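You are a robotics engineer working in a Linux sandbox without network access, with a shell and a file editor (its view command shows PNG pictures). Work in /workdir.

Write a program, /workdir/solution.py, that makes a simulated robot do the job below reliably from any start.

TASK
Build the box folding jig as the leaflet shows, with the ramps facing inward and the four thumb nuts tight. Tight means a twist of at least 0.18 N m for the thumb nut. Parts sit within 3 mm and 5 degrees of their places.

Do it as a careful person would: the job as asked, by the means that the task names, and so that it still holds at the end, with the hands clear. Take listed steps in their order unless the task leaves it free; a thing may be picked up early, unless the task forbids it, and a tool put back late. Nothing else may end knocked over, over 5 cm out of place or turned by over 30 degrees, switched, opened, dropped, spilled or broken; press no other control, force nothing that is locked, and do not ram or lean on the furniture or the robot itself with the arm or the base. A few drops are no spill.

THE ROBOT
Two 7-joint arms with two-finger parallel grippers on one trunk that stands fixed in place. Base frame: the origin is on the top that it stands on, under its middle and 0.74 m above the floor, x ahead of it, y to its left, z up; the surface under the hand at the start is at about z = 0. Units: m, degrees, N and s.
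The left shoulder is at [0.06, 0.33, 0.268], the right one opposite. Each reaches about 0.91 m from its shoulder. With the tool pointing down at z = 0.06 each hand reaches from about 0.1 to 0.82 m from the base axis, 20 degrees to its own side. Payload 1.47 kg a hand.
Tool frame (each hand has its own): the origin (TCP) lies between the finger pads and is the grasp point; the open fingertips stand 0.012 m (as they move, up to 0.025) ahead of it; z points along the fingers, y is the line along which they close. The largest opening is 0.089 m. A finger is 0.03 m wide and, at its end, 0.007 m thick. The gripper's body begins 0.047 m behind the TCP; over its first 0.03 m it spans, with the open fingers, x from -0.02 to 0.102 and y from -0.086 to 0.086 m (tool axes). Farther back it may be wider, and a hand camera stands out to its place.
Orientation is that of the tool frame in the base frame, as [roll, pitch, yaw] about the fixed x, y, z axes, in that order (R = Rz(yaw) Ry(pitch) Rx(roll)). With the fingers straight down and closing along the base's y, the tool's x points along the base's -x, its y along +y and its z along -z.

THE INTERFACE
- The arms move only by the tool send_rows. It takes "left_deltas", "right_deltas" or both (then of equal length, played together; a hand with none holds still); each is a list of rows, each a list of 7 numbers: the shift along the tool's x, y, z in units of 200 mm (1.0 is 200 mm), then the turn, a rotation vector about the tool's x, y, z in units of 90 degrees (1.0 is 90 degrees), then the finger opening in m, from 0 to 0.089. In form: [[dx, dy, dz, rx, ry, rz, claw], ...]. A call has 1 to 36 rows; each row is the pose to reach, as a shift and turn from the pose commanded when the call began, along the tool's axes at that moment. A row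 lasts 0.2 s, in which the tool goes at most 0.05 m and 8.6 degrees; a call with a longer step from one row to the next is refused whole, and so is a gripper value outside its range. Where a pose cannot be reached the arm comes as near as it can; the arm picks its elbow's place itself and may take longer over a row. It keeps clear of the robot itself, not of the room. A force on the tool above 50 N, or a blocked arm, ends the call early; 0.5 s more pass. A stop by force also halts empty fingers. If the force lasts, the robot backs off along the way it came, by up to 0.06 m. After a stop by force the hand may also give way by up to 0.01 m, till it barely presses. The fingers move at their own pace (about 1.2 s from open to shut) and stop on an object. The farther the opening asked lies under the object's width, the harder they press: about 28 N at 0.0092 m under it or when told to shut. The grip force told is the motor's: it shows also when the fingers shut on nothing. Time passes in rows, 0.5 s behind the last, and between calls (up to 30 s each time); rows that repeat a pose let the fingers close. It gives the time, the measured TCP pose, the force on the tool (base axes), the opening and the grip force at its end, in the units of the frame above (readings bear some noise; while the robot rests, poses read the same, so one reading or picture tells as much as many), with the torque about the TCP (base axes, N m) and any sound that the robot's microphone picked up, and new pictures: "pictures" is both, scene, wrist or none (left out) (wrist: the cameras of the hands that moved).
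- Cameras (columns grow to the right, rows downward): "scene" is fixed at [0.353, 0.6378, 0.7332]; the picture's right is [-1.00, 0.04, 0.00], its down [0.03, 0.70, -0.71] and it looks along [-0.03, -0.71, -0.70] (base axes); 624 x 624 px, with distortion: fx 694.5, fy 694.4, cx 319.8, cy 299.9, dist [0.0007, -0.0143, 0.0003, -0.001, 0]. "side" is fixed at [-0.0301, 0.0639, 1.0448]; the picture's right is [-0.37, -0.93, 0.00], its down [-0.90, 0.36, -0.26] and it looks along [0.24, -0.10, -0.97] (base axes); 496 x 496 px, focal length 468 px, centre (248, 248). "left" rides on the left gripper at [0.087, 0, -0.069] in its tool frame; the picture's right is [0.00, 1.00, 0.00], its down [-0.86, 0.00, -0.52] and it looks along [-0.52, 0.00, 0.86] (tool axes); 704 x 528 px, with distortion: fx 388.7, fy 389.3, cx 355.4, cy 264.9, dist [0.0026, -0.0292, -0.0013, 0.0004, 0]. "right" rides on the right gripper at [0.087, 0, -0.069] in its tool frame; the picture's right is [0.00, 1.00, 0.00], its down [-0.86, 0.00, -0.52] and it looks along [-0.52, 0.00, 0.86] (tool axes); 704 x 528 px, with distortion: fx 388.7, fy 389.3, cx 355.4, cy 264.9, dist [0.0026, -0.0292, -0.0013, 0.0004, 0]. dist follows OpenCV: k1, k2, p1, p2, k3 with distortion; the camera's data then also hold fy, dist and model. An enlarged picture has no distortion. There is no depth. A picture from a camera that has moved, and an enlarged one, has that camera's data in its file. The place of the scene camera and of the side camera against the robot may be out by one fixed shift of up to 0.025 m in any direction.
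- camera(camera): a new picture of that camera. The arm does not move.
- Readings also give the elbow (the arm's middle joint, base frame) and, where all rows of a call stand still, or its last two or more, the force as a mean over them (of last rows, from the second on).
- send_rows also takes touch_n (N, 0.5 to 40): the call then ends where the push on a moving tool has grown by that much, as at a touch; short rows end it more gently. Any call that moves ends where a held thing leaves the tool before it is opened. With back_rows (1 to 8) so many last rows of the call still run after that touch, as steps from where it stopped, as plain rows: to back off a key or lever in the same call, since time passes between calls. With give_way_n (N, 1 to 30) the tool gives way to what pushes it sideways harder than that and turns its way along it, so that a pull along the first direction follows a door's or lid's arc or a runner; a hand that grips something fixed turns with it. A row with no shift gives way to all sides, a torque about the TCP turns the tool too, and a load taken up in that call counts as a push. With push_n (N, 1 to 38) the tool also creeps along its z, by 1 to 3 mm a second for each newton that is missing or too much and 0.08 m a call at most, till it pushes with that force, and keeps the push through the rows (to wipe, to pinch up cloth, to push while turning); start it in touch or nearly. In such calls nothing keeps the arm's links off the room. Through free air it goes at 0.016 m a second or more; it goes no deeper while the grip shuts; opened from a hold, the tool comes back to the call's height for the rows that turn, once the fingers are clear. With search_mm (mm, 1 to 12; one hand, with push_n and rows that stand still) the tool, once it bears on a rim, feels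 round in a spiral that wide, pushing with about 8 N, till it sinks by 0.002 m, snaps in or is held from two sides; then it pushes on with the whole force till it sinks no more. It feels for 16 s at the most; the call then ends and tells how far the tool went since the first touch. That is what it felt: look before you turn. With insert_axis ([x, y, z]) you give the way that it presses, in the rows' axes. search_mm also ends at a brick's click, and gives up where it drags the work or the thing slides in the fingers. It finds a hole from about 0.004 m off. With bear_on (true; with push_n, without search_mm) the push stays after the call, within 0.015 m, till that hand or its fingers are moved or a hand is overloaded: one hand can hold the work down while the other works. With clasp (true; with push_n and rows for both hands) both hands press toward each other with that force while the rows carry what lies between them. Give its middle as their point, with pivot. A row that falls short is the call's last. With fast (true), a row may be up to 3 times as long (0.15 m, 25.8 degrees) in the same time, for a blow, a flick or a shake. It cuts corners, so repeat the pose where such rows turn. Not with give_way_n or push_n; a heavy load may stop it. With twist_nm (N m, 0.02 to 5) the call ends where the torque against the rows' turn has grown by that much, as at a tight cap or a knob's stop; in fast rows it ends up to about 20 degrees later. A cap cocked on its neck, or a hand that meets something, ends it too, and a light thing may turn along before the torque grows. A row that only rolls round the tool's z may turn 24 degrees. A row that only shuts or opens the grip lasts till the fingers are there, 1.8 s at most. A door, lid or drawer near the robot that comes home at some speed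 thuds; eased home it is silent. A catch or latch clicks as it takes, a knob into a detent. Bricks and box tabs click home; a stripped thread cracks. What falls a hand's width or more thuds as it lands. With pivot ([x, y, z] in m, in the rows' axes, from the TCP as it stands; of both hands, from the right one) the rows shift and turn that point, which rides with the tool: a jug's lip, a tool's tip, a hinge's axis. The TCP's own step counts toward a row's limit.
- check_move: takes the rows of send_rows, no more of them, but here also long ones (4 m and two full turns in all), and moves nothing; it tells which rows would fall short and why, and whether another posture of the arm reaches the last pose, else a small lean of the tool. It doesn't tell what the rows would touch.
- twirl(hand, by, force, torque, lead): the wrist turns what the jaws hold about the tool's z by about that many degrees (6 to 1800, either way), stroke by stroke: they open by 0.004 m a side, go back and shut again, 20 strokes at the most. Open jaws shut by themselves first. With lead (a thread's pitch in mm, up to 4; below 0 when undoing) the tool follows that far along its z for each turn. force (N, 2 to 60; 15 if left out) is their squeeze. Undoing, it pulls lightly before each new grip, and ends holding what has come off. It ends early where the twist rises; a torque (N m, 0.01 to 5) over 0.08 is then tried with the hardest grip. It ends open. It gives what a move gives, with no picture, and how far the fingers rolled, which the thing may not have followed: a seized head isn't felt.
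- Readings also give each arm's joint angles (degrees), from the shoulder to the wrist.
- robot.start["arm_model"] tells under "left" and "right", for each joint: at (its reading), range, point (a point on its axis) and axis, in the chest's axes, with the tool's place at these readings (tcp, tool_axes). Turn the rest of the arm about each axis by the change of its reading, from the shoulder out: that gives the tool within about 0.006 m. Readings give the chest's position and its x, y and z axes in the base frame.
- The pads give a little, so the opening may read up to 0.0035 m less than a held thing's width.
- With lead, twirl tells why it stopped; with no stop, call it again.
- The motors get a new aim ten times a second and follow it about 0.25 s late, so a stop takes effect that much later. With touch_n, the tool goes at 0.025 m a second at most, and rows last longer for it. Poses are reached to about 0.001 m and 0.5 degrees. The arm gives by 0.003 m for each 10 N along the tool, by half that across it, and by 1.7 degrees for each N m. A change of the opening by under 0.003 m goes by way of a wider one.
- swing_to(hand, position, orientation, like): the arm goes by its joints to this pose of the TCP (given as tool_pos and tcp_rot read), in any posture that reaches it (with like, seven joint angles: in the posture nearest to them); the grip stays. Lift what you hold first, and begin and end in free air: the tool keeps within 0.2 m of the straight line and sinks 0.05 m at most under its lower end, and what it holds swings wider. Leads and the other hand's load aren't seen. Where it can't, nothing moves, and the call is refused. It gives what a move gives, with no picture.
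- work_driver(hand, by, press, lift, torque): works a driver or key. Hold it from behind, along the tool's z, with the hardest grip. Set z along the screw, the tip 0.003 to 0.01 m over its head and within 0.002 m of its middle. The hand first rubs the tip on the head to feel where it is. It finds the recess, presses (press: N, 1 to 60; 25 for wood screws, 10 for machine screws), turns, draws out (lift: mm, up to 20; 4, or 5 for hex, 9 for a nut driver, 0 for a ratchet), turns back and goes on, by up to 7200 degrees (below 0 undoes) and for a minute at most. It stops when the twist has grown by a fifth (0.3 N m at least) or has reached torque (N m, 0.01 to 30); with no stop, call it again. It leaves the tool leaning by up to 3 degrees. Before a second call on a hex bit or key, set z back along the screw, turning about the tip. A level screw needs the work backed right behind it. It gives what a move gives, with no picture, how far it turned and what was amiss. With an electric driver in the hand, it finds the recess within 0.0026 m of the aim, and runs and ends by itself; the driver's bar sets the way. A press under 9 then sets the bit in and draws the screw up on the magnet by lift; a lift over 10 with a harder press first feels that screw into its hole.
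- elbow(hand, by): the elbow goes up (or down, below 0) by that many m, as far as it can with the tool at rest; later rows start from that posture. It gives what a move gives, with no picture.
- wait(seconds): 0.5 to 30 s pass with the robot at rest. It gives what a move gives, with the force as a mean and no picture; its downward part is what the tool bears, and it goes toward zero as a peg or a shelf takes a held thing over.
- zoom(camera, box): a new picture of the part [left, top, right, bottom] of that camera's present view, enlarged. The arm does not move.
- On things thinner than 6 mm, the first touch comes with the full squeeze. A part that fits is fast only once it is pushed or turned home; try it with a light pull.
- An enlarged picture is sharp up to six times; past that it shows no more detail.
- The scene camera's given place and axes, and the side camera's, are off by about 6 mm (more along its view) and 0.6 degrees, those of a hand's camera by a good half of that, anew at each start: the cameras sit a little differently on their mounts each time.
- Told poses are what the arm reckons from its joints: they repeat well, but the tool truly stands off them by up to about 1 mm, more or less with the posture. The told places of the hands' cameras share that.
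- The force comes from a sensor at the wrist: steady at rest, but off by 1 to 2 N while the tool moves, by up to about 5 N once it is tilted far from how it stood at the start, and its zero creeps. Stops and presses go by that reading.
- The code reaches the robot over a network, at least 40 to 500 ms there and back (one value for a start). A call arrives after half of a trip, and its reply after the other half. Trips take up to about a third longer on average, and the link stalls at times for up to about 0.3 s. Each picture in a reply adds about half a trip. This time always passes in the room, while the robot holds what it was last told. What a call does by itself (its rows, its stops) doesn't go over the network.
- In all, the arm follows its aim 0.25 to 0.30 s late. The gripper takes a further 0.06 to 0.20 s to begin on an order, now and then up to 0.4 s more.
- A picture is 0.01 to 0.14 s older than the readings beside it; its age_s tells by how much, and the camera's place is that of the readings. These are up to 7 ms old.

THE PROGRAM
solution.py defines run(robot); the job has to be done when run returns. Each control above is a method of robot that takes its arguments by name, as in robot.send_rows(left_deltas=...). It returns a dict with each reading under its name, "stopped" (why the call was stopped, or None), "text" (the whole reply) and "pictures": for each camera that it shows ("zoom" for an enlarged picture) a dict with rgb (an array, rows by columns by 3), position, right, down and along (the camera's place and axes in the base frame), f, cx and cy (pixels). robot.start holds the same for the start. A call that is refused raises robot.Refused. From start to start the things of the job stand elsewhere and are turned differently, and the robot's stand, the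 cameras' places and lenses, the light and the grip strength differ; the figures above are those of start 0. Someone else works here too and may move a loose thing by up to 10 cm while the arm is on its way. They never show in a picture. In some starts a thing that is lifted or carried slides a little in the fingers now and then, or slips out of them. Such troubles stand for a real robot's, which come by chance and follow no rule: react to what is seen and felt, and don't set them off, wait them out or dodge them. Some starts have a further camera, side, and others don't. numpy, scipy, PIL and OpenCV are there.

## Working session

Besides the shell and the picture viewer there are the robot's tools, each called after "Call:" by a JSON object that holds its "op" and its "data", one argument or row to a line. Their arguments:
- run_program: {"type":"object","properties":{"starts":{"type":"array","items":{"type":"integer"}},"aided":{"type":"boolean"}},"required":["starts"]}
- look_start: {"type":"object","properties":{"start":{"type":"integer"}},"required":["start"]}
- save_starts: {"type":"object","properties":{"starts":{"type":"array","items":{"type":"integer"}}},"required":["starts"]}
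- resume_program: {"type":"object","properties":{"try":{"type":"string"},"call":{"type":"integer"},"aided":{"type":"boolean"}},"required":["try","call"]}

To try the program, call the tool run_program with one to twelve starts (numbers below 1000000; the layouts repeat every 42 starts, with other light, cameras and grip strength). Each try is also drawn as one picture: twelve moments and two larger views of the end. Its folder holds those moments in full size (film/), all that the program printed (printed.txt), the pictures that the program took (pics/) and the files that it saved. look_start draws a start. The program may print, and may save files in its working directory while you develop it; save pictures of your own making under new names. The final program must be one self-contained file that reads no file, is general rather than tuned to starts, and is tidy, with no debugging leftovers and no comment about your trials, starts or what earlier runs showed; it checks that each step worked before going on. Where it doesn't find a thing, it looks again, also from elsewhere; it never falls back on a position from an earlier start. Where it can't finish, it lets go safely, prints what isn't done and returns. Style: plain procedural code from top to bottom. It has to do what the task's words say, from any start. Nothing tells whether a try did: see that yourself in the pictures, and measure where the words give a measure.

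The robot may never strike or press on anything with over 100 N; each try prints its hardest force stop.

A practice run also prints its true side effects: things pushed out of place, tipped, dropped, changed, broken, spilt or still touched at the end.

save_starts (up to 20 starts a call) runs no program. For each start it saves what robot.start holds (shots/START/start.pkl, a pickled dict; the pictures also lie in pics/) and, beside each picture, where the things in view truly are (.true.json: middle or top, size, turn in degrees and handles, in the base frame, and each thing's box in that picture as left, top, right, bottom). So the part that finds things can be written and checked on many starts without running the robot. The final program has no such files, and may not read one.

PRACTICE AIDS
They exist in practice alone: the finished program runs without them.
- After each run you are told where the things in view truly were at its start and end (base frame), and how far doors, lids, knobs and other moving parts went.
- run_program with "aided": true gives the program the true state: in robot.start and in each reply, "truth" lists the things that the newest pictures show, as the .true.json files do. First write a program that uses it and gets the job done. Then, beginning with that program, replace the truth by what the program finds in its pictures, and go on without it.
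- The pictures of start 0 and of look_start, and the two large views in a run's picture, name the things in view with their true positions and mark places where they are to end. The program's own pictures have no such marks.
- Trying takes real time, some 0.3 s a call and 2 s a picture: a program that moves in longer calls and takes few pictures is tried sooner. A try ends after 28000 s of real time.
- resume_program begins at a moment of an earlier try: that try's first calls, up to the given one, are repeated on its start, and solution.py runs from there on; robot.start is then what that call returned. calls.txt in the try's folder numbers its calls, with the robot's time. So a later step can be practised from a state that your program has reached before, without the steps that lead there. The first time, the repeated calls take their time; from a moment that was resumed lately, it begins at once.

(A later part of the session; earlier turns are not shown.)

```bash
cd /workdir && cat src/3_seeing.py src/4_finding.py
```

```text
# ---------------------------------------------------------------- pictures

def finger_solids(opening, margin=0.0):
    points = finger_points(opening).reshape(2, -1, 3)
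    return [solid(np.vstack([finger + margin * np.array(step) for step in product((-1, 1), repeat=3)]))
            for finger in points]


def camera_of(job, view):
    return view.told @ job.mounts[view.hand]


def project(job, view, points):
    """Pixels and depths of points in a view."""
    local = apply(inverse(camera_of(job, view)), points)
    return local[..., :2] / np.maximum(local[..., 2:], 5) * view.focal + view.centre, local[..., 2]


def sight_lines(job, view, pixels):
    """Rays through pixels, scaled to a depth of 1."""
    flat = (np.asarray(pixels, float) - view.centre) / view.focal
    return np.concatenate([flat, np.ones_like(flat[..., :1])], axis=-1) @ camera_of(job, view)[:3, :3].T


def sample(image, pixels):
    """Values of an image at a table of pixels; zero outside it."""
    return cv2.remap(image, np.clip(pixels, -9, 9999).astype(np.float32), None, cv2.INTER_LINEAR)


def paint(job, view, solids):
    """Mask of the pixels that the solids cover."""
    mask = np.zeros(view.rgb.shape[:2], np.uint8)
    for corners, _ in solids:
        pixels, depths = project(job, view, corners)
        if depths.min() < 10 < depths.max():
            pixels, depths = project(job, view, np.linspace(corners[:, None], corners[None], 30))
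        if depths.max() > 10:
            hull = cv2.convexHull((16 * pixels[depths > 10]).round().astype(np.int32))
            cv2.fillConvexPoly(mask, hull, 1, shift=4)
    return mask


def grown(mask, pixels):
    kernel = cv2.getStructuringElement(cv2.MORPH_ELLIPSE, (2 * abs(pixels) + 1,) * 2)
    return (cv2.dilate if pixels > 0 else cv2.erode)(mask.astype(np.uint8), kernel)


def take_view(job, hand):
    """A picture of a hand's camera without its distortion, and what the robot hides in it."""
    picture = call(job, "camera", camera=hand)["pictures"][hand]
    focal = np.array([picture["f"], picture.get("fy", picture["f"])])
    centre = np.array([picture["cx"], picture["cy"]]) - 0.5
    lens = np.array([(focal[0], 0, centre[0]), (0, focal[1], centre[1]), (0, 0, 1)])
    layers = np.dstack([picture["rgb"], np.ones(picture["rgb"].shape[:2])]).astype(np.float32)
    layers = cv2.undistort(layers, lens, np.array(picture.get("dist", np.zeros(5)), float))
    told = frame(1000 * np.array(picture["position"]))
    told[:3, :3] = Rotation.from_matrix(np.c_[picture["right"], picture["down"], picture["along"]]).as_matrix()
    view = SimpleNamespace(hand=hand, rgb=layers[..., :3].copy(), focal=focal, centre=centre, told=told,
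                           clear=(layers[..., 3] > 0.99).astype(np.uint8), load=held_by(job, hand))
    fingers = finger_solids(opening_of(job, hand), 0.3 if view.load else 1.5)
    view.fingers = placed(fingers, tool_pose(job, hand))
    for arm, count in ((hand, WRIST - 1), (OTHER[hand], None)):
        centres, radii = arm_balls(job.arms[arm], posture_of(job, arm))
        for pixel, depth, radius in zip(*project(job, view, centres[0, :count]), radii):
            if depth > 2 * radius:
                cv2.circle(view.clear, pixel.astype(int).tolist(), int(focal[0] * radius / depth), 0, -1)
    levels = np.log(cv2.GaussianBlur(view.rgb, (0, 0), 0.8) + 8)
    view.tones = np.dstack([levels[..., :2] - levels[..., 1:], levels.mean(2)])
    tones = view.tones[::6, ::6].reshape(-1, 3)
    greys = tones[(np.abs(tones - (0.06, 0.1, 4.85)) < (0.11, 0.17, 0.65)).all(1)]
    if len(job.casts[hand]) < 6 and len(greys) > 50:
        job.casts[hand].append(np.median(greys[greys[:, 2] >= np.median(greys[:, 2])], axis=0))
    return view


# Outlines of the colours in the plane of log(red / green) and log(green / blue), with the table at 0.
HUES = {"base": ((0.08, -0.05), (0.27, 0), (0.5, 0.42), (0.36, 0.42), (0.09, 0.1)),
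        "long fence": ((0.075, 0.14), (0.15, 0.16), (0.4, 0.45), (0.38, 0.7), (0.2, 1.15), (0.075, 1.15)),
        "short fence": ((0.22, -0.1), (2, -0.1), (2, 0.8), (0.7, 0.8)),
        "clamp": ((0.08, -0.16), (-0.22, -0.07), (-0.34, 0.1), (-2, 0.1), (-2, -2), (0.08, -2)),
        "nut": ((-0.04, 0.56), (0.08, 0.42), (0.2, 0.45), (0.55, 0.85), (0.55, 3), (-0.04, 3)),
        "board": ((-0.085, -0.07), (-0.085, 0.25), (-0.17, 0.75), (-0.34, 0.75), (-0.3, -0.07)),
        "ground": ((-0.3, -0.1), (0.27, -0.1), (0.5, 0.42), (0.1, 0.5), (0, 0.8), (-0.34, 0.8)),
        "wall": ((-0.05, 0.7), (-0.05, 3), (-0.5, 3), (-0.5, 0.7))}


def colour_map(job, view, colour, screens=()):
    """Near 1 where the view shows that colour, near -1 where it shows another, 0 where it cannot tell."""
    tones = view.tones - np.median(job.casts[view.hand] or [(0.06, 0.1, 5.2)], axis=0).astype(np.float32)
    known = view.clear & (1 - paint(job, view, view.fingers + list(screens)))
    if colour == "leaflet":
        paper = cv2.morphologyEx(tones[..., 2], cv2.MORPH_CLOSE, np.ones((121, 121), np.uint8))
        return np.clip((paper - tones[..., 2] - 0.25) * 8, -1, 1) * known
    chart = np.zeros((400, 400), np.float32)
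    cv2.fillPoly(chart, [(100 * np.array(HUES[colour]) + 120).round().astype(np.int32)], 1)
    share = sample(cv2.GaussianBlur(chart, (0, 0), 2), np.clip(100 * tones[..., :2] + 120, 5, 300))
    if colour == "nut":
        share[(view.rgb[..., 1] > 240) & (tones[..., 1] > 0.17)] = 1
    return (2 * share - 1) * (known & (view.rgb[..., 2] < 240)) * np.clip(3 * (tones[..., 2] + 2.1), 0, 1)


def hidden(eye, points, solids):
    """Which points lie behind or inside the solids, seen from the eye."""
    rays, covered = points - eye, np.zeros(len(points), bool)
    for _, planes in solids:
        height, slope = planes[:, :3] @ eye + planes[:, 3] + 0.15, rays @ planes[:, :3].T
        crossing = -height / np.where(np.abs(slope) < 1e-9, 1e-9, slope)
        covered |= np.where(slope < 0, crossing, 0).max(1, initial=0) < np.where(slope < 0, 1, crossing).min(1, initial=1)
    return covered


def visible_edges(job, view, kind, pose, screens):
    """Points and directions of a shape's edges that a view shows, in the shape's own frame."""
    model, eye = SHAPES[kind], camera_of(job, view)[:3, 3]
    own_eye, edges = apply(inverse(pose), eye), [model.edges]
    for x, y, radius, foot, top in model.posts:
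        bearing = np.arctan2(own_eye[1] - y, own_eye[0] - x)
        opening = np.arccos(min(1, radius / np.hypot(own_eye[0] - x, own_eye[1] - y)))
        for angle in (bearing - opening, bearing + opening):
            rim = (x + radius * np.cos(angle), y + radius * np.sin(angle))
            edges.append(edge((*rim, foot), (*rim, top)))
    edges = np.vstack(edges)
    edges = edges[np.abs((unit(edges[:, :3] - own_eye) * edges[:, 3:]).sum(1)) < 0.97]
    points = apply(pose, edges[:, :3])
    pixels, depths = project(job, view, points)
    around = pixels[:, None] + 4 * np.array(CORNERS)
    shown = (depths > 30) & sample(view.clear, around).all(1)
    return edges[shown][~hidden(eye, points[shown], placed(model.solids, pose) + view.fingers + screens)]


def measure_edges(job, view, edges, pose, reach):
    """For each edge point: pixels to the nearest clear edge in the picture, its strength, and the
    direction in space in which a shift moves the point across the edge (in pixels for each mm)."""
    camera, points = camera_of(job, view), apply(pose, edges[:, :3])
    pixels, depths = project(job, view, points)
    along = unit(project(job, view, points + edges[:, 3:] @ pose[:3, :3].T)[0] - pixels)
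    across = along[:, ::-1] * [1, -1]
    offsets = np.arange(-reach - 1.25, reach + 1.3, 0.5)
    line = pixels[:, None] + offsets[:, None] * across[:, None]
    profile = sum(sample(view.rgb, line + side * along[:, None]) for side in (-1.2, 0, 1.2)) / 3
    change = profile[:, 3:] - profile[:, :-3]
    slope = np.linalg.norm(2 * change - change.mean(2, keepdims=True), axis=2)
    slope /= profile.mean((1, 2))[:, None] + 60
    before, here, after = slope[:, :-2], slope[:, 1:-1], slope[:, 2:]
    places = offsets[1:-4] + 0.75 + 0.25 * (after - before) / np.maximum(2 * here - before - after, 1e-6)
    strength = np.where((here > before) & (here >= after), here ** 2 / (here ** 2 + 0.1 ** 2), 0)
    best = np.arange(len(edges)), (strength / (1 + (places / reach) ** 2)).argmax(1)
    normals = np.c_[across * view.focal, -(across * (pixels - view.centre)).sum(1)] / depths[:, None]
    return np.clip(places[best], -reach, reach), strength[best], normals @ camera[:3, :3].T


def levers_about(pose, points, normals):
    """How edge points move across their edges with a shift and turn in the axes of a pose."""
    normals = normals @ pose[:3, :3]
    return np.c_[normals, np.radians(np.cross(apply(inverse(pose), points), normals))]


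def fit(job, views, kind, guess, slack, screens=(), reaches=(5, 4, 3, 2, 2), axes=np.eye(4), mount_slack=1e-6):
    """Moves a shape, within the slack along the axes, till its edges lie on those in the views.
    Returns the pose and the share of its edges that were found. Can fit the cameras' mounts too."""
    model, pose, support = SHAPES[kind], guess, 0.0
    middle = frame(model.middle)
    middle[:3, :3] = guess[:3, :3].T @ axes[:3, :3]
    stiffness = 1 / np.r_[slack, np.resize(mount_slack, 12)] ** 2
    for reach in reaches:
        pull = np.r_[difference(pose @ middle, guess @ middle), np.zeros(12)] * stiffness
        matrix, found = np.diag(stiffness), [np.zeros(5)]
        for view in views:
            edges = visible_edges(job, view, kind, pose, list(screens))
            if len(edges):
                misses, strength, normals = measure_edges(job, view, edges, pose, reach)
                points, levers = apply(pose, edges[:, :3]), np.zeros((len(edges), 3, 6))
                levers[:, 0] = levers_about(pose @ middle, points, normals)
                levers[:, 1 + HANDS.index(view.hand)] = -levers_about(camera_of(job, view), points, normals)
                levers = levers.reshape(-1, 18)
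                scatter = 0.3 * reach + model.roughness * np.linalg.norm(normals, axis=1)
                agreement = strength / (1 + (misses / (1.5 * scatter)) ** 2) ** 2
                weighted = levers.T * agreement * strength / (3 * scatter ** 2)
                matrix, pull = matrix + weighted @ levers, pull + weighted @ misses
                found.append(agreement)
        steps = [frame(*step) for step in np.linalg.solve(matrix, pull).reshape(3, 2, 3)]
        pose, support = pose @ middle @ steps[0] @ inverse(middle), np.concatenate(found).mean()
        for hand, step in zip(HANDS, steps[1:]):
            job.mounts[hand] = job.mounts[hand] @ step
    return pose, support


# ---------------------------------------------------------------- finding things

CELL = 6.0
TABLE = np.dstack(np.meshgrid(np.arange(-90, 930, CELL), np.arange(-1050, 900, CELL), indexing="ij"))
LEVEL = (20, 20, 0.05, 0.01, 0.01, 5)
LOOSE = (4, 4, 4, 9, 9, 9)


def table_map(job, views, maps, height):
    """What the views' colour maps say about each cell of a level plane."""
    seen = np.array([sample(image, project(job, view, np.dstack([TABLE, np.full(TABLE.shape[:2], height)]))[0])
                     for view, image in zip(views, maps)])
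    return seen.sum(0) / (np.abs(seen).sum(0) + 0.2)


def marks_of(kind):
    """Points of a large thing, and whether its own colour is expected there."""
    if kind == "leaflet":
        points = np.array(list(product(range(15, 305, 14), range(-203, 204, 14), [0])), float)
        drawings = np.array(DRAWINGS)
        inked = (np.linalg.norm((points[:, None, :2] - drawings[:, :2]) / drawings[:, 2:], axis=2) < 1).any(1)
        return apply(SHEET, points), inked
    size = SHAPES[kind].solids[0][0].max(0)
    points = np.array(list(product(*[np.arange(-half - 10, half + 11, 20) for half in size[:2]], size[2:])))
    on_paper = (np.abs(points[:, :2]) < (81, 61)).all(1) & (kind == "base")
    return points, (np.abs(points) <= size).all(1) & ~on_paper


def sweep(job, views, kind, yaws, count=1):
    """Poses of the base, the boards or the leaflet, tried at every place and turn on the table."""
    points, coloured = marks_of(kind)
    weights = np.where(coloured, 0.5 / coloured.sum(), -0.5 / (~coloured).sum()).astype(np.float32)
    maps = [colour_map(job, view, kind) for view in views]
    layers = {height: np.pad(table_map(job, views, maps, height), 50) for height in set(points[:, 2])}
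    rows, columns = TABLE.shape[:2]
    scores = np.zeros((len(yaws), rows, columns), np.float32)
    for score, yaw in zip(scores, yaws):
        cells = (apply(spin(yaw), points)[:, :2] / CELL).round().astype(int) + 50
        for (row, column), height, weight in zip(cells, points[:, 2], weights):
            score += weight * layers[height][row:row + rows, column:column + columns]
    poses = []
    for _ in range(count):
        turn, row, column = np.unravel_index(scores.argmax(), scores.shape)
        if scores.max() > 0.33:
            guess = frame((*TABLE[row, column], 0), (0, 0, yaws[turn]))
            poses.append(fit(job, views, kind, guess, LEVEL, reaches=(9, 7, 5, 4, 3, 2))[0])
            scores[:, np.linalg.norm(TABLE - TABLE[row, column], axis=2) < 170] = 0
    return poses


def find_walls(job, views):
    """The walls ahead and to the left begin where their green meets the table."""
    green = table_map(job, views, [colour_map(job, view, "wall") for view in views], 0)
    for axis, stretch in ((0, np.abs(TABLE[..., 1]) < 600), (1, np.abs(TABLE[..., 0] - 350) < 300)):
        beyond = np.cumsum(((green + 0.3 * np.abs(green)) * stretch).sum(1 - axis)[::-1])
        if beyond.max() > 60:
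            job.corner[axis] = TABLE[-1, -1, axis] - CELL * beyond.argmax() - 8


def resting(kind, roll):
    """A part rolled about its x, lying on the plane z = 0 with its middle over the origin."""
    pose = frame(turn=(roll, 0, 0))
    return frame(-np.r_[middle_of(kind, pose)[:2], apply(pose, SHAPES[kind].corners)[:, 2].min()]) @ pose


def middle_of(kind, pose):
    return apply(pose, SHAPES[kind].middle)


def slabs(job):
    return job.boards + placed(SHAPES["base"].solids[:1], raised(job.base, 1.3))


def ground_at(job, points):
    """Height of the table, a board or the base under points."""
    heights = [corners[:, 2].max() * ((np.asarray(points)[..., :2] @ planes[:, :2].T + planes[:, 2:] @ (4, 1)).max(-1) < 0)
               for corners, planes in slabs(job)]
    return np.max(heights, axis=0)


def lying_poses(job, kind, point):
    """The ways in which a part may lie flat at a point."""
    rolls = {"clamp": (0, -90), "nut": (0, 90)}.get(kind, (0, 90, -90, 180))
    place = frame((point[0], point[1], ground_at(job, point)))
    return [place @ spin(yaw) @ resting(kind, roll) for roll in rolls
            for yaw in range(0, max(1, 2 * roll) if kind == "nut" else 360, 10)]


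def tipped_poses(job, kind, pose):
    """A part that lies across the rim of a board or of the base may have tipped over it."""
    points, poses = apply(pose, SHAPES[kind].edges[:, :3]), []
    for corners, planes in slabs(job):
        sides, top = planes[np.abs(planes[:, 2]) < 0.5], corners[:, 2].max()
        outside = points @ sides[:, :3].T + sides[:, 3]
        if outside.max(1).min() < 2 and outside.max() > top:
            *outward, offset = sides[outside.max(0).argmax()]
            rim = frame(np.multiply(outward, -offset) + (0, 0, top))
            level = raised(pose, top - points[:, 2].min())
            poses.append(level)
            for back in (0, 3, 6) if kind == "nut" else (2,):
                angle = np.degrees(np.arcsin(top / max(outside.max() - back, 1.35 * top)))
                tip = frame(turn=angle * np.cross((0, 0, 1), outward))
                poses.append(rim @ tip @ inverse(rim) @ frame(np.multiply(outward, -back)) @ level)
    return poses


def levelled(job, kind, pose):
    """A part that seems to lie almost flat on even ground does lie flat."""
    axis = np.abs(pose[2, :3]).argmax()
    lean = np.degrees(np.cross(pose[:3, axis] * np.sign(pose[2, axis]), (0, 0, 1)))
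    middle = middle_of(kind, pose)
    flat = frame(middle, lean) @ frame(-middle) @ pose
    points = apply(flat, SHAPES[kind].edges[:, :3])
    sunk = ground_at(job, points).max() - points[:, 2].min()
    sway = np.abs(points - apply(pose, SHAPES[kind].edges[:, :3])).max()
    return raised(flat, sunk) if abs(sunk) < 2 and sway < 2 else pose


def on_level(job, view, pixel, height):
    eye, ray = camera_of(job, view)[:3, 3], sight_lines(job, view, pixel)
    return eye + ray * (height - eye[2]) / min(ray[2], -0.05)


def slide_to_colour(job, view, image, kind, pose, leeway):
    """Shifts a part sideways, by up to the leeway, to where it covers most of its colour."""
    shadow = paint(job, view, placed(SHAPES[kind].solids, pose))
    if not shadow.any():
        return -np.inf, pose
    middle = middle_of(kind, pose)
    pixel, depth = project(job, view, middle)
    reach = int(leeway * view.focal[0] / max(depth, 80))
    left, top, width, height = cv2.boundingRect(shadow)
    shadow = np.pad(shadow[top:top + height, left:left + width], 3)
    window = cv2.warpAffine(image, np.array([(1.0, 0, reach + 3 - left), (0, 1, reach + 3 - top)]),
                            (width + 2 * reach + 6, height + 2 * reach + 6), flags=cv2.INTER_NEAREST)
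    scores = cv2.matchTemplate(window, (1.3 * shadow - 0.3 * grown(shadow, 3)).astype(np.float32), cv2.TM_CCORR)
    _, score, _, spot = cv2.minMaxLoc(scores)
    shift = on_level(job, view, pixel + spot - reach, middle[2]) - on_level(job, view, pixel, middle[2])
    return score, frame(shift) @ pose


def colour_shares(job, views, maps, kind, pose):
    """Means of the colour maps inside a part's outline and just around it."""
    inside, around = [], []
    for view, image in zip(views, maps):
        shadow = paint(job, view, placed(SHAPES[kind].solids, pose))
        inside.append(image[grown(shadow, -1) > 0])
        around.append(image[grown(shadow, 6) > grown(shadow, 2)])
    return [values.sum() / (np.abs(values).sum() + 40) for values in map(np.concatenate, (inside, around))]


def in_sight(job, view, point):
    pixel, depth = project(job, view, point)
    return (depth > 40 and sample(view.clear, pixel[None, None]).all()
            and not hidden(camera_of(job, view)[:3, 3], point[None], view.fingers + job.leaflet + TRUNK)[0])


def screens_for(job, views, point, without=None):
    """The known things that may stand between the views and what lies near a point."""
    lines = np.array([np.linspace(camera_of(job, view)[:3, 3], point, 20) for view in views]).reshape(1, -1, 3)
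    return [body for body in obstacles(job, without)
            if body[0][:, 2].max() > BOARD_TOP + 1 and gap_to([body], lines, 80)[0] < 0]


def lookalikes(job, part):
    """The things that show a part's colour without being that part."""
    return job.leaflet + [body for other in job.parts if other.kind == part.kind and other is not part
                          for body in placed(SHAPES[other.kind].solids, pose_of(job, other))]


def locate(job, views, part, guesses, leeway, slack=LOOSE, axes=np.eye(4)):
    """The pose near one of the guesses that fits the views best, and from 0 to 1 how well."""
    kind = part.kind
    screens = screens_for(job, views, middle_of(kind, guesses[0]), part)
    maps = [colour_map(job, view, kind, [] if part.hand else lookalikes(job, part)) for view in views]
    slid = sorted((slide_to_colour(job, views[0], maps[0], kind, guess, leeway) for guess in guesses),
                  key=lambda result: -result[0])
    starts, results = [], []
    for score, start in slid:
        if len(starts) < 7 and score >= 0.6 * slid[0][0] and all(apart(start, other)[1] > 22 for other in starts):
            starts.append(start)
    if not part.hand and part.seat is None:
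        starts += [slide_to_colour(job, views[0], maps[0], kind, tipped, 8)[1]
                   for start in starts[:5] for tipped in tipped_poses(job, kind, start)]
    for start in guesses[:1] + starts:
        pose, support = fit(job, views, kind, start, slack, screens, (12, 9, 7) * bool(part.hand) + (5, 4, 3, 2, 2), axes)
        inside, around = colour_shares(job, views, maps, kind, pose)
        results.append((pose, 0.6 * support + 0.3 * inside - 0.1 * around - 0.05 * (tilt_of(pose) > 150)))
    return max(results, key=lambda result: result[1])


def coloured_spots(job, view, kind):
    """Places where a view shows a patch of a part's colour, of about its size, that nothing known explains."""
    known = [body for part in job.parts for body in placed(SHAPES[part.kind].solids, pose_of(job, part))]
    unexplained = (colour_map(job, view, kind) > 0.2) & (grown(paint(job, view, known + job.leaflet), 3) == 0)
    _, _, stats, centres = cv2.connectedComponentsWithStats(grown(grown(unexplained, -2), 2))
    spots, size = [], np.ptp(SHAPES[kind].corners, axis=0)
    for pixels, centre in zip(stats[1:, 4], centres[1:]):
        spot = on_level(job, view, centre, size[2] / 2 + 5)
        spot = on_level(job, view, centre, size[2] / 2 + ground_at(job, spot))
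        share = pixels * (project(job, view, spot)[1] / view.focal[0]) ** 2 / (size[0] * size[1])
        if 0.25 < share < 5 and (TABLE[0, 0] < spot[:2]).all() and (spot[:2] < TABLE[-1, -1]).all():
            spots.append((min(share, 1) - np.linalg.norm(centre - view.centre) / 600, spot, view))
    return spots


def free_seats(job, kind):
    taken = [part.seat for part in job.parts if part.kind == kind]
    return [seat for seat in range(PARTS[kind]) if seat not in taken]


def seat_poses(job, kind):
    return [job.base @ SEATS[kind][seat] for seat in free_seats(job, kind)]


def sits_in(job, kind, pose, seat):
    """Whether a pose is that of a seat; a nut may have any turn and be anywhere on its thread."""
    step = difference(job.base @ SEATS[kind][seat], pose)
    if kind == "nut":
        return np.linalg.norm(step[:2]) < 3 and -THREAD_LENGTH - 3 < step[2] < 3 and tilt_of(pose) < 7
    return np.linalg.norm(step[:3]) < 3 and np.linalg.norm(step[3:]) < 3.5


def forget(job, part):
    job.last_seen = middle_of(part.kind, pose_of(job, part))
    job.parts = [other for other in job.parts if other is not part]


def overlap(job, first, second):
    """Whether two parts claim the same space."""
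    points = apply(pose_of(job, first), (SHAPES[first.kind].edges[:, :3] + SHAPES[first.kind].middle) / 2)
    return gap_to(placed(SHAPES[second.kind].solids, pose_of(job, second)), points[None])[0] < -2


def find_parts(job, views, kind):
    """Adds the parts of a kind that the views show and that are not known yet."""
    tried = []
    for _ in range(3 * PARTS[kind] + 4):
        spots = [entry for view in views for entry in coloured_spots(job, view, kind)
                 if sum(np.linalg.norm(entry[1] - spot) < 25 and 1 + (seen is view) for spot, seen in tried) < 2]
        if not spots:
            break
        _, spot, view = max(spots, key=lambda entry: entry[0])
        tried.append((spot, view))
        part = SimpleNamespace(kind=kind, hand=None, seat=None, tight=False, misses=0)
        part.views = [view] + [other for other in views if other is not view and in_sight(job, other, spot)][:3]
        seats = [seat for seat in seat_poses(job, kind) if np.linalg.norm(middle_of(kind, seat) - spot) < 60]
        pose, part.quality = locate(job, part.views, part, seats + lying_poses(job, kind, spot), 35)
        part.seat = next((seat for seat in free_seats(job, kind) if sits_in(job, kind, pose, seat)), None)
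        part.pose = levelled(job, kind, pose) if part.seat is None else SEATS[kind][part.seat]
        ground = [colour_map(job, seen, "ground", screens_for(job, [seen], spot)) for seen in part.views]
        rivals = [other for other in job.parts if overlap(job, part, other)]
        plausible = ground_at(job, spot) > DECK or colour_shares(job, part.views, ground, kind, pose)[1] > 0.5
        if (part.quality > 0.42 and plausible
                and all(other.seat is None and other.quality < part.quality for other in rivals)):
            job.parts = [other for other in job.parts if all(other is not rival for rival in rivals)] + [part]
```

```bash
cd /workdir && cat src/5_grips.py && sed -n 1,200p src/6_job.py
```

```text
# ---------------------------------------------------------------- choosing grips

LIFT = 70.0


def grip_places(kind):
    """Where a part can be held: a frame (y across the part, z toward the hand), the width there,
    how far the fingers may reach past it, how far they may lean, and a cost."""
    if kind == "nut":
        return [(frame((0, 0, 7)), 29.5, (4.7, 1.5, -2.5), 45, 0)]
    if kind == "clamp":
        return [(frame((-5.3, -5.3, 6), (0, 0, -45)), 48.5, (4, 1), 0, 0)] + [
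            (spin(yaw) @ frame((-31, 0, 6)), 24, (4, 1), 45, 3) for yaw in (0, 90)]
    body, _, height = SHAPES[kind].solids[1][0].max(0)
    places = []
    for x in (0, 13 - body, body - 13):
        places += [(frame((x, 0, 24)), 30, (11, -2), 45, abs(x) / 12),
                   (frame((x, 0, 12), (180, 0, 0)), 30, (11,), 45, abs(x) / 12)]
        places += [(frame((x, 0, height / 2), (roll, 0, 0)), height, (12.5, 5.5), 30, abs(x) / 12)
                   for roll in (90, -90)]
    return places


def grips_of(kind):
    """Poses of the tool in a part's frame."""
    grips = []
    for place, width, depths, most, cost in grip_places(kind):
        for lean, depth, facing in product(range(-most, most + 1, 15), depths, (0, 180)):
            aside, angle = np.clip(lean / 4, -10, 10), np.radians(abs(lean))
            beyond = (depth - (15 - abs(aside)) * np.sin(angle)) / np.cos(angle)
            pose = (place @ spin(facing) @ POINT_DOWN @ frame(turn=(0, lean, 0))
                    @ frame((aside, 0, beyond - fingertip_lead(width))))
            room = min(gap_to(SHAPES[kind].solids, spread([pose], finger_points(width + 8)))[0],
                       gap_to(SHAPES[kind].solids, spread([pose], HAND_BALLS[:, :3]), HAND_BALLS[:, 3])[0] - 4)
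            if room > 2:
                grips.append(SimpleNamespace(pose=pose, width=width, upright=place[2, 2] > 0.9,
                                             cost=cost + abs(lean) / 10 + 2 * depths.index(depth) ** 2))
    return grips


GRIPS = {kind: grips_of(kind) for kind in PARTS}


def present_grip(part):
    return SimpleNamespace(pose=inverse(part.pose), width=part.width, cost=0)


def ways(job, hand, part, poses, grips, spares):
    """The ways, cheapest first, in which a hand can come down on a part in one of these poses with
    one of these grips, with the fingers open by one of the spares more than the part is wide."""
    found, solids = [], obstacles(job, part)
    twins = [spin(yaw) for yaw in range(0, 360, 15 if part.kind == "nut" else 360)]
    for (index, pose), twin, grip in product(enumerate(poses), twins, grips):
        tool = pose @ twin @ grip.pose
        if tool[2, 2] < -0.62 and abs(tool[2, 1]) < 0.62:
            misses = sum(np.less(apart(tool, missed), (6, 12)).all() for missed in job.missed)
            up = unit((0, 0, 1) - tool[2, 1] * tool[:3, 1])
            found += [SimpleNamespace(hand=hand, index=index, pose=pose @ twin, grip=grip, tool=tool, up=up,
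                                      entry=frame(LIFT * up) @ tool, opening=grip.width + spare,
                                      cost=grip.cost + 6 * (1 + tool[2, 2]) + (spares[0] - spare) / 6 + 3 * misses)
                      for spare in spares]
    fingers = {opening: finger_points(opening) for opening in {size for way in found for size in (way.opening, way.grip.width)}}
    clear = []
    for first in range(0, len(found), 200):
        batch = found[first:first + 200]
        shut = np.array([apply(way.tool, fingers[way.grip.width]) for way in batch])
        wide = np.array([apply(way.tool, fingers[way.opening]) for way in batch])
        ups = np.array([way.up for way in batch])[:, None]
        below = np.minimum(gap_to(solids, np.hstack([shut, wide])), shut[..., 2].min(1))
        beside = gap_to(solids, np.hstack([wide + rise * ups for rise in (4, 20, 40)]))
        for way, low, side in zip(batch, below, beside):
            way.cost += 6 * max(0, 1 - side / 5.5) ** 2
            if low > 0.6 and side > 1.2:
                clear.append(way)
    clear.sort(key=lambda way: way.cost)
    good = []
    for first in range(0, len(clear), 120):
        batch = clear[first:first + 120]
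        costs, postures = reach_options(job, hand, [way.entry for way in batch], [way.tool for way in batch], solids)
        for way, cost, posture in zip(batch, costs, postures):
            way.cost, way.posture = way.cost + cost, posture
        good += [way for way in batch if way.cost < 60]
        if len(good) > 30:
            break
    return sorted(good, key=lambda way: way.cost)


def second_grips(kind, grip):
    """Upright grips, the best first, that the other hand can take while this grip holds."""
    first = np.vstack([apply(grip.pose, finger_points(grip.width + 10)), apply(grip.pose, HAND_BALLS[:, :3])])
    radii = np.r_[np.zeros(len(first) - len(HAND_BALLS)), HAND_BALLS[:, 3]]
    rated = []
    for other in GRIPS[kind]:
        if other.upright:
            second = apply(other.pose, np.vstack([finger_points(other.width + 20), HAND_BALLS[:, :3]]))
            bodies = ball_gap(first[None, radii > 0], radii[radii > 0], second[None, radii > 0], radii[radii > 0])[0]
            if bodies > 15 and ball_gap(first[None], radii, second[None], radii)[0] > 8:
                rated.append((other.cost + max(0, 45 - bodies) / 5, other))
    return sorted(rated, key=lambda entry: entry[0])


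def best_pick(job, part, targets):
    """The best way to pick a part up, counting what it then takes to bring it to one of the targets."""
    choices = []
    for hand in HANDS:
        picks = {id(way.grip): way for way in reversed(ways(job, hand, part, [part.pose], GRIPS[part.kind], (16, 8)))}
        grips = [way.grip for way in picks.values()]
        puts = {id(way.grip): way.cost for way in reversed(ways(job, hand, part, targets, grips, (7,)))}
        for key, way in picks.items():
            passes = [] if way.grip.upright else second_grips(part.kind, way.grip)
            way.cost += min(puts.get(key, 25 if way.grip.upright else 50), 25 + passes[0][0] if passes else 50)
            choices.append(way)
    return min(choices, key=lambda way: way.cost, default=None)


def free_places(job, part, roll):
    """Poses in which a part can lie flat and free between the arms, the best first."""
    poses = np.array([frame((x, y, ground_at(job, (x, y))), (0, 0, yaw)) @ resting(part.kind, roll)
                      for x, y in [job.base[:2, 3], *product(range(200, 500, 40), range(-360, 361, 40))]
                      for yaw in yaw_of(job.base) + np.arange(0, 360, 45)])
    points = spread(poses, SHAPES[part.kind].edges[::3, :3])
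    middles = points.mean(1, keepdims=True)
    even = np.ptp(ground_at(job, points + 10 * unit(points - middles)), axis=1) < 1
    points[..., 2] = points[..., 2].min(1, keepdims=True) + 5
    upright = [body for body in obstacles(job, part) if body[0][:, 2].max() > BOARD_TOP + 1]
    room = np.where(points[:, 0, 2] > DECK,
                    gap_to([body for body in upright if body[0][:, 2].max() > DECK], points), gap_to(upright, points))
    costs = np.linalg.norm(middles[:, 0, :2] - (320, 0), axis=1) - 6 * room
    return [poses[k] for k in costs.argsort() if even[k] and room[k] > 12][:32]


# ---------------------------------------------------------------- looking around

SURVEY = (("left", (500, -30)), ("left", (220, -30)), ("left", (260, 380)), ("left", (500, 330)),
          ("right", (500, -300)), ("right", (260, -280)), ("right", (480, -600)), ("right", (170, -580)))


def look_at(job, hands, point, distance, **angles):
    """A list with one view of a point of the table, or with none if no hand gets there."""
    hand = go_and_face(job, hands, (point[0], point[1], 0), distance, **angles)
    return [take_view(job, hand)] if hand else []


def look_from_two_sides(job, point, distance, turn=0):
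    hands = [hand for hand in HANDS if held_by(job, hand)] or HANDS
    views = look_at(job, hands, point, distance, bearings=range(turn, turn + 360, 45))
    if views:
        facing = int(yaw_of(tool_pose(job, views[0].hand)))
        views += look_at(job, hands, point, distance, leans=(25, 12), bearings=range(facing + 90, facing + 271, 30))
    return views


def look_everywhere(job, lean):
    return [view for hand, point in SURVEY for view in look_at(job, [hand], point, 470, leans=(lean, lean + 12))]


def calibration_views(job, hand):
    """Views of the base with the wrist turned three ways."""
    poses = [frame((*job.base[:2, 3], 190), (0, 0, yaw)) @ POINT_DOWN for yaw in range(0, 360, 30)]
    costs, postures = reach_options(job, hand, poses, poses, obstacles(job))
    views = []
    for wrist in np.array([120, 0, -120]) * (1 if posture_of(job, hand)[6] > 0 else -1):
        best = np.argmin(costs + np.abs(postures[:, 6] - wrist) / 10)
        if costs[best] < 20 and travel(job, hand, postures[best], poses[best]):
            views.append(take_view(job, hand))
        else:
            views += look_at(job, [hand], job.base[:2, 3], 350, leans=(20, 35), bearings=range(wrist, wrist + 120, 20))
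    return views


def survey(job):
    """Finds the base, the leaflet, the walls, the boards and the parts, and how the cameras sit.
    Till the room has been seen, the hands keep high and away from the table's rim."""
    job.corner, job.leaflet = [680, 610, 0], [block((200, 900), (-1200, 1200), (0, 280))]
    for hand in HANDS:
        glide(job, hand, raised(job.aim[hand], max(0, 340 - job.aim[hand][2, 3])), 45)
    views = []
    for lean in (8, 22, -8):
        views += look_everywhere(job, lean)
        bases = views and sweep(job, views, "base", range(0, 180, 4))
        leaflets = views and sweep(job, views, "leaflet", range(-45, 46, 3))
        if bases and leaflets:
            break
    if not bases:
        raise GiveUp("the jig's base was not found")
    job.base = bases[0]
    job.leaflet = [body for pose in leaflets for body in placed(SHAPES["leaflet"].solids, pose)]
    find_walls(job, views)
    views += calibration_views(job, "right") + calibration_views(job, "left")
    job.base, _ = fit(job, views, "base", job.base, LEVEL, reaches=(14, 12, 10, 8, 6, 4, 3, 2, 2, 2),
                      mount_slack=(3, 3, 5, 0.3, 0.3, 0.3))
    job.leaflet = [body for pose in leaflets
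                   for body in placed(SHAPES["leaflet"].solids, fit(job, views, "leaflet", pose, LEVEL)[0])]
    job.boards = [body for pose in sweep(job, views, "board", range(0, 180, 3), 2)
                  for body in placed(SHAPES["board"].solids, pose)]
    for kind in ("short fence", "clamp", "long fence", "nut"):
        find_parts(job, views, kind)


def loose_parts(job, kinds):
    return [part for part in job.parts if part.kind in kinds and part.seat is None and not part.hand]


def search(job, kind):
    """Looks for a missing part: where one was last seen, on the jig, then all over the table."""
    for turn, lean in ((0, 8), (20, 22), (10, -8)):
        for point, distance in ((job.last_seen, 380), (job.base[:3, 3], 440), (None, None)):
            views = look_from_two_sides(job, point, distance, turn) if distance else look_everywhere(job, lean)
            find_parts(job, views, kind)
            if loose_parts(job, [kind]):
                return
    raise GiveUp(f"a {kind} was not found")


def follow_base(job, views):
    """Corrects the base's pose by these views; False if they do not show it there."""
    screens = [body for part in job.parts for body in placed(SHAPES[part.kind].solids, pose_of(job, part))]
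    guess = frame((*job.base[:2, 3], 0), (0, 0, yaw_of(job.base)))
    pose, support = fit(job, views, "base", guess, (2, 2, 0.4, 0.02, 0.02, 0.5), screens + TRUNK, (7, 5, 4, 3, 2, 2))
    if support > 0.4:
        job.base = pose
    return support > 0.4


def find_base_again(job):
    views = look_from_two_sides(job, job.base[:3, 3], 440)
    if views and not follow_base(job, views):
        job.base = (sweep(job, views, "base", yaw_of(job.base) + np.arange(-88, 89, 4)) + [job.base])[0]


def look_again(job, hand, part):
    """Checks from close by that a loose part lies where it was seen, and refines its pose."""
    view, before = take_view(job, hand), part.pose
    guesses = [before] + lying_poses(job, part.kind, middle_of(part.kind, before))
    pose, quality = locate(job, [view], part, guesses, 20)
    if quality < 0.42:
        forget(job, part)
        find_parts(job, [view], part.kind)
        return False
    if np.linalg.norm(middle_of(part.kind, pose) - middle_of(part.kind, before)) > 4:
        part.views = []
    part.views = [view] + part.views[:2]
    screens = screens_for(job, part.views, middle_of(part.kind, pose), part)
    part.pose = levelled(job, part.kind, fit(job, part.views, part.kind, pose, LOOSE, screens, (2, 2, 2))[0])
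    return True


def turned_round(kind, poses):
    """A fence looks much the same with its ramp on the other side, so that is always tried too."""
    return poses + [pose @ spin(180) for pose in poses if "fence" in kind]


def check_hold(job, part):
    """Measures how a part sits in the fingers and returns the view, or None if it is gone."""
    hand, tool = part.hand, tool_pose(job, part.hand)
    if has_slipped(job, hand):
        forget(job, part)
        withdraw(job, hand, distance=max(0, 150 - tool[2, 3]))
        set_claw(job, hand, WIDE_OPEN)
        return None
    view, pads = take_view(job, hand), tool @ frame((0, 0, 15))
    guesses = [pads @ frame((0, 0, slide), (0, tip, 0)) @ inverse(pads) @ tool @ part.pose
               for tip in (0, -12, 12, -25, 25, -45, 45) for slide in (0, -4, 4, 9)]
    pose, part.quality = locate(job, [view], part, turned_round(part.kind, guesses), 12, (3, 0.7, 3, 1, 5, 1.5), tool)
    if part.quality > 0.3:
        part.pose = inverse(tool) @ pose
    return view


def check_seat(job, part, views):
    """Whether a part sits in its place; if it does not, it counts as loose again."""
    seat = job.base @ part.pose
    guesses = turned_round(part.kind, [raised(seat, height) for height in (0, -5, 6, 12)])
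    pose, part.quality = locate(job, views, part, guesses, 6, (2, 2, 2, 2, 2, 2))
    if part.quality > 0.3 and sits_in(job, part.kind, pose, part.seat):
        return True
    part.pose, part.seat, part.tight, part.views = pose, None, False, views
    if part.quality < 0.45:
        forget(job, part)
    return False


def inspect(job, kinds):
    """Looks at the jig from two sides and tells whether the parts of these kinds sit in their places."""
    views = look_from_two_sides(job, job.base[:3, 3], 340)
    if not follow_base(job, views):
        find_base_again(job)
    return all([check_seat(job, part, views) for part in job.parts
                if views and part.kind in kinds and part.seat is not None])


# ---------------------------------------------------------------- handling parts

HOVER = {"long fence": 24, "short fence": 24, "clamp": 42, "nut": 18}


def go_to(job, way):
    """Brings a hand to the start of a way."""
    hand, part = way.hand, held_by(job, way.hand)
    shift, turn = apart(tool_pose(job, hand), way.entry)
    if shift < 30 and turn < 20 and np.abs(posture_of(job, hand) - way.posture).max() < 35:
        return glide(job, hand, way.entry)
    return travel(job, hand, way.posture, way.entry)


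def withdraw(job, hand, direction=(0, 0, 1), distance=LIFT):
    return glide(job, hand, frame(np.multiply(direction, distance)) @ job.aim[hand], 20)


def take_hold(job, part, way):
    """Goes in by touch from the start of a way, closes the fingers and tells whether they hold the part."""
    set_claw(job, way.hand, way.opening)
    glide(job, way.hand, way.tool, 5, touch_n=6)
    if apart(tool_pose(job, way.hand), way.tool)[0] < 3:
        set_claw(job, way.hand, 0)
        if abs(opening_of(job, way.hand) - way.grip.width) < 6:
            return True
        set_claw(job, way.hand, way.opening)
    job.missed.append(way.tool)
    return False


def pick_up(job, part, way, targets):
    for _ in range(3):
        if not go_to(job, way) or not look_again(job, way.hand, part):
            return
        looked, way = way, best_pick(job, part, targets)
        if way is None:
            return
```

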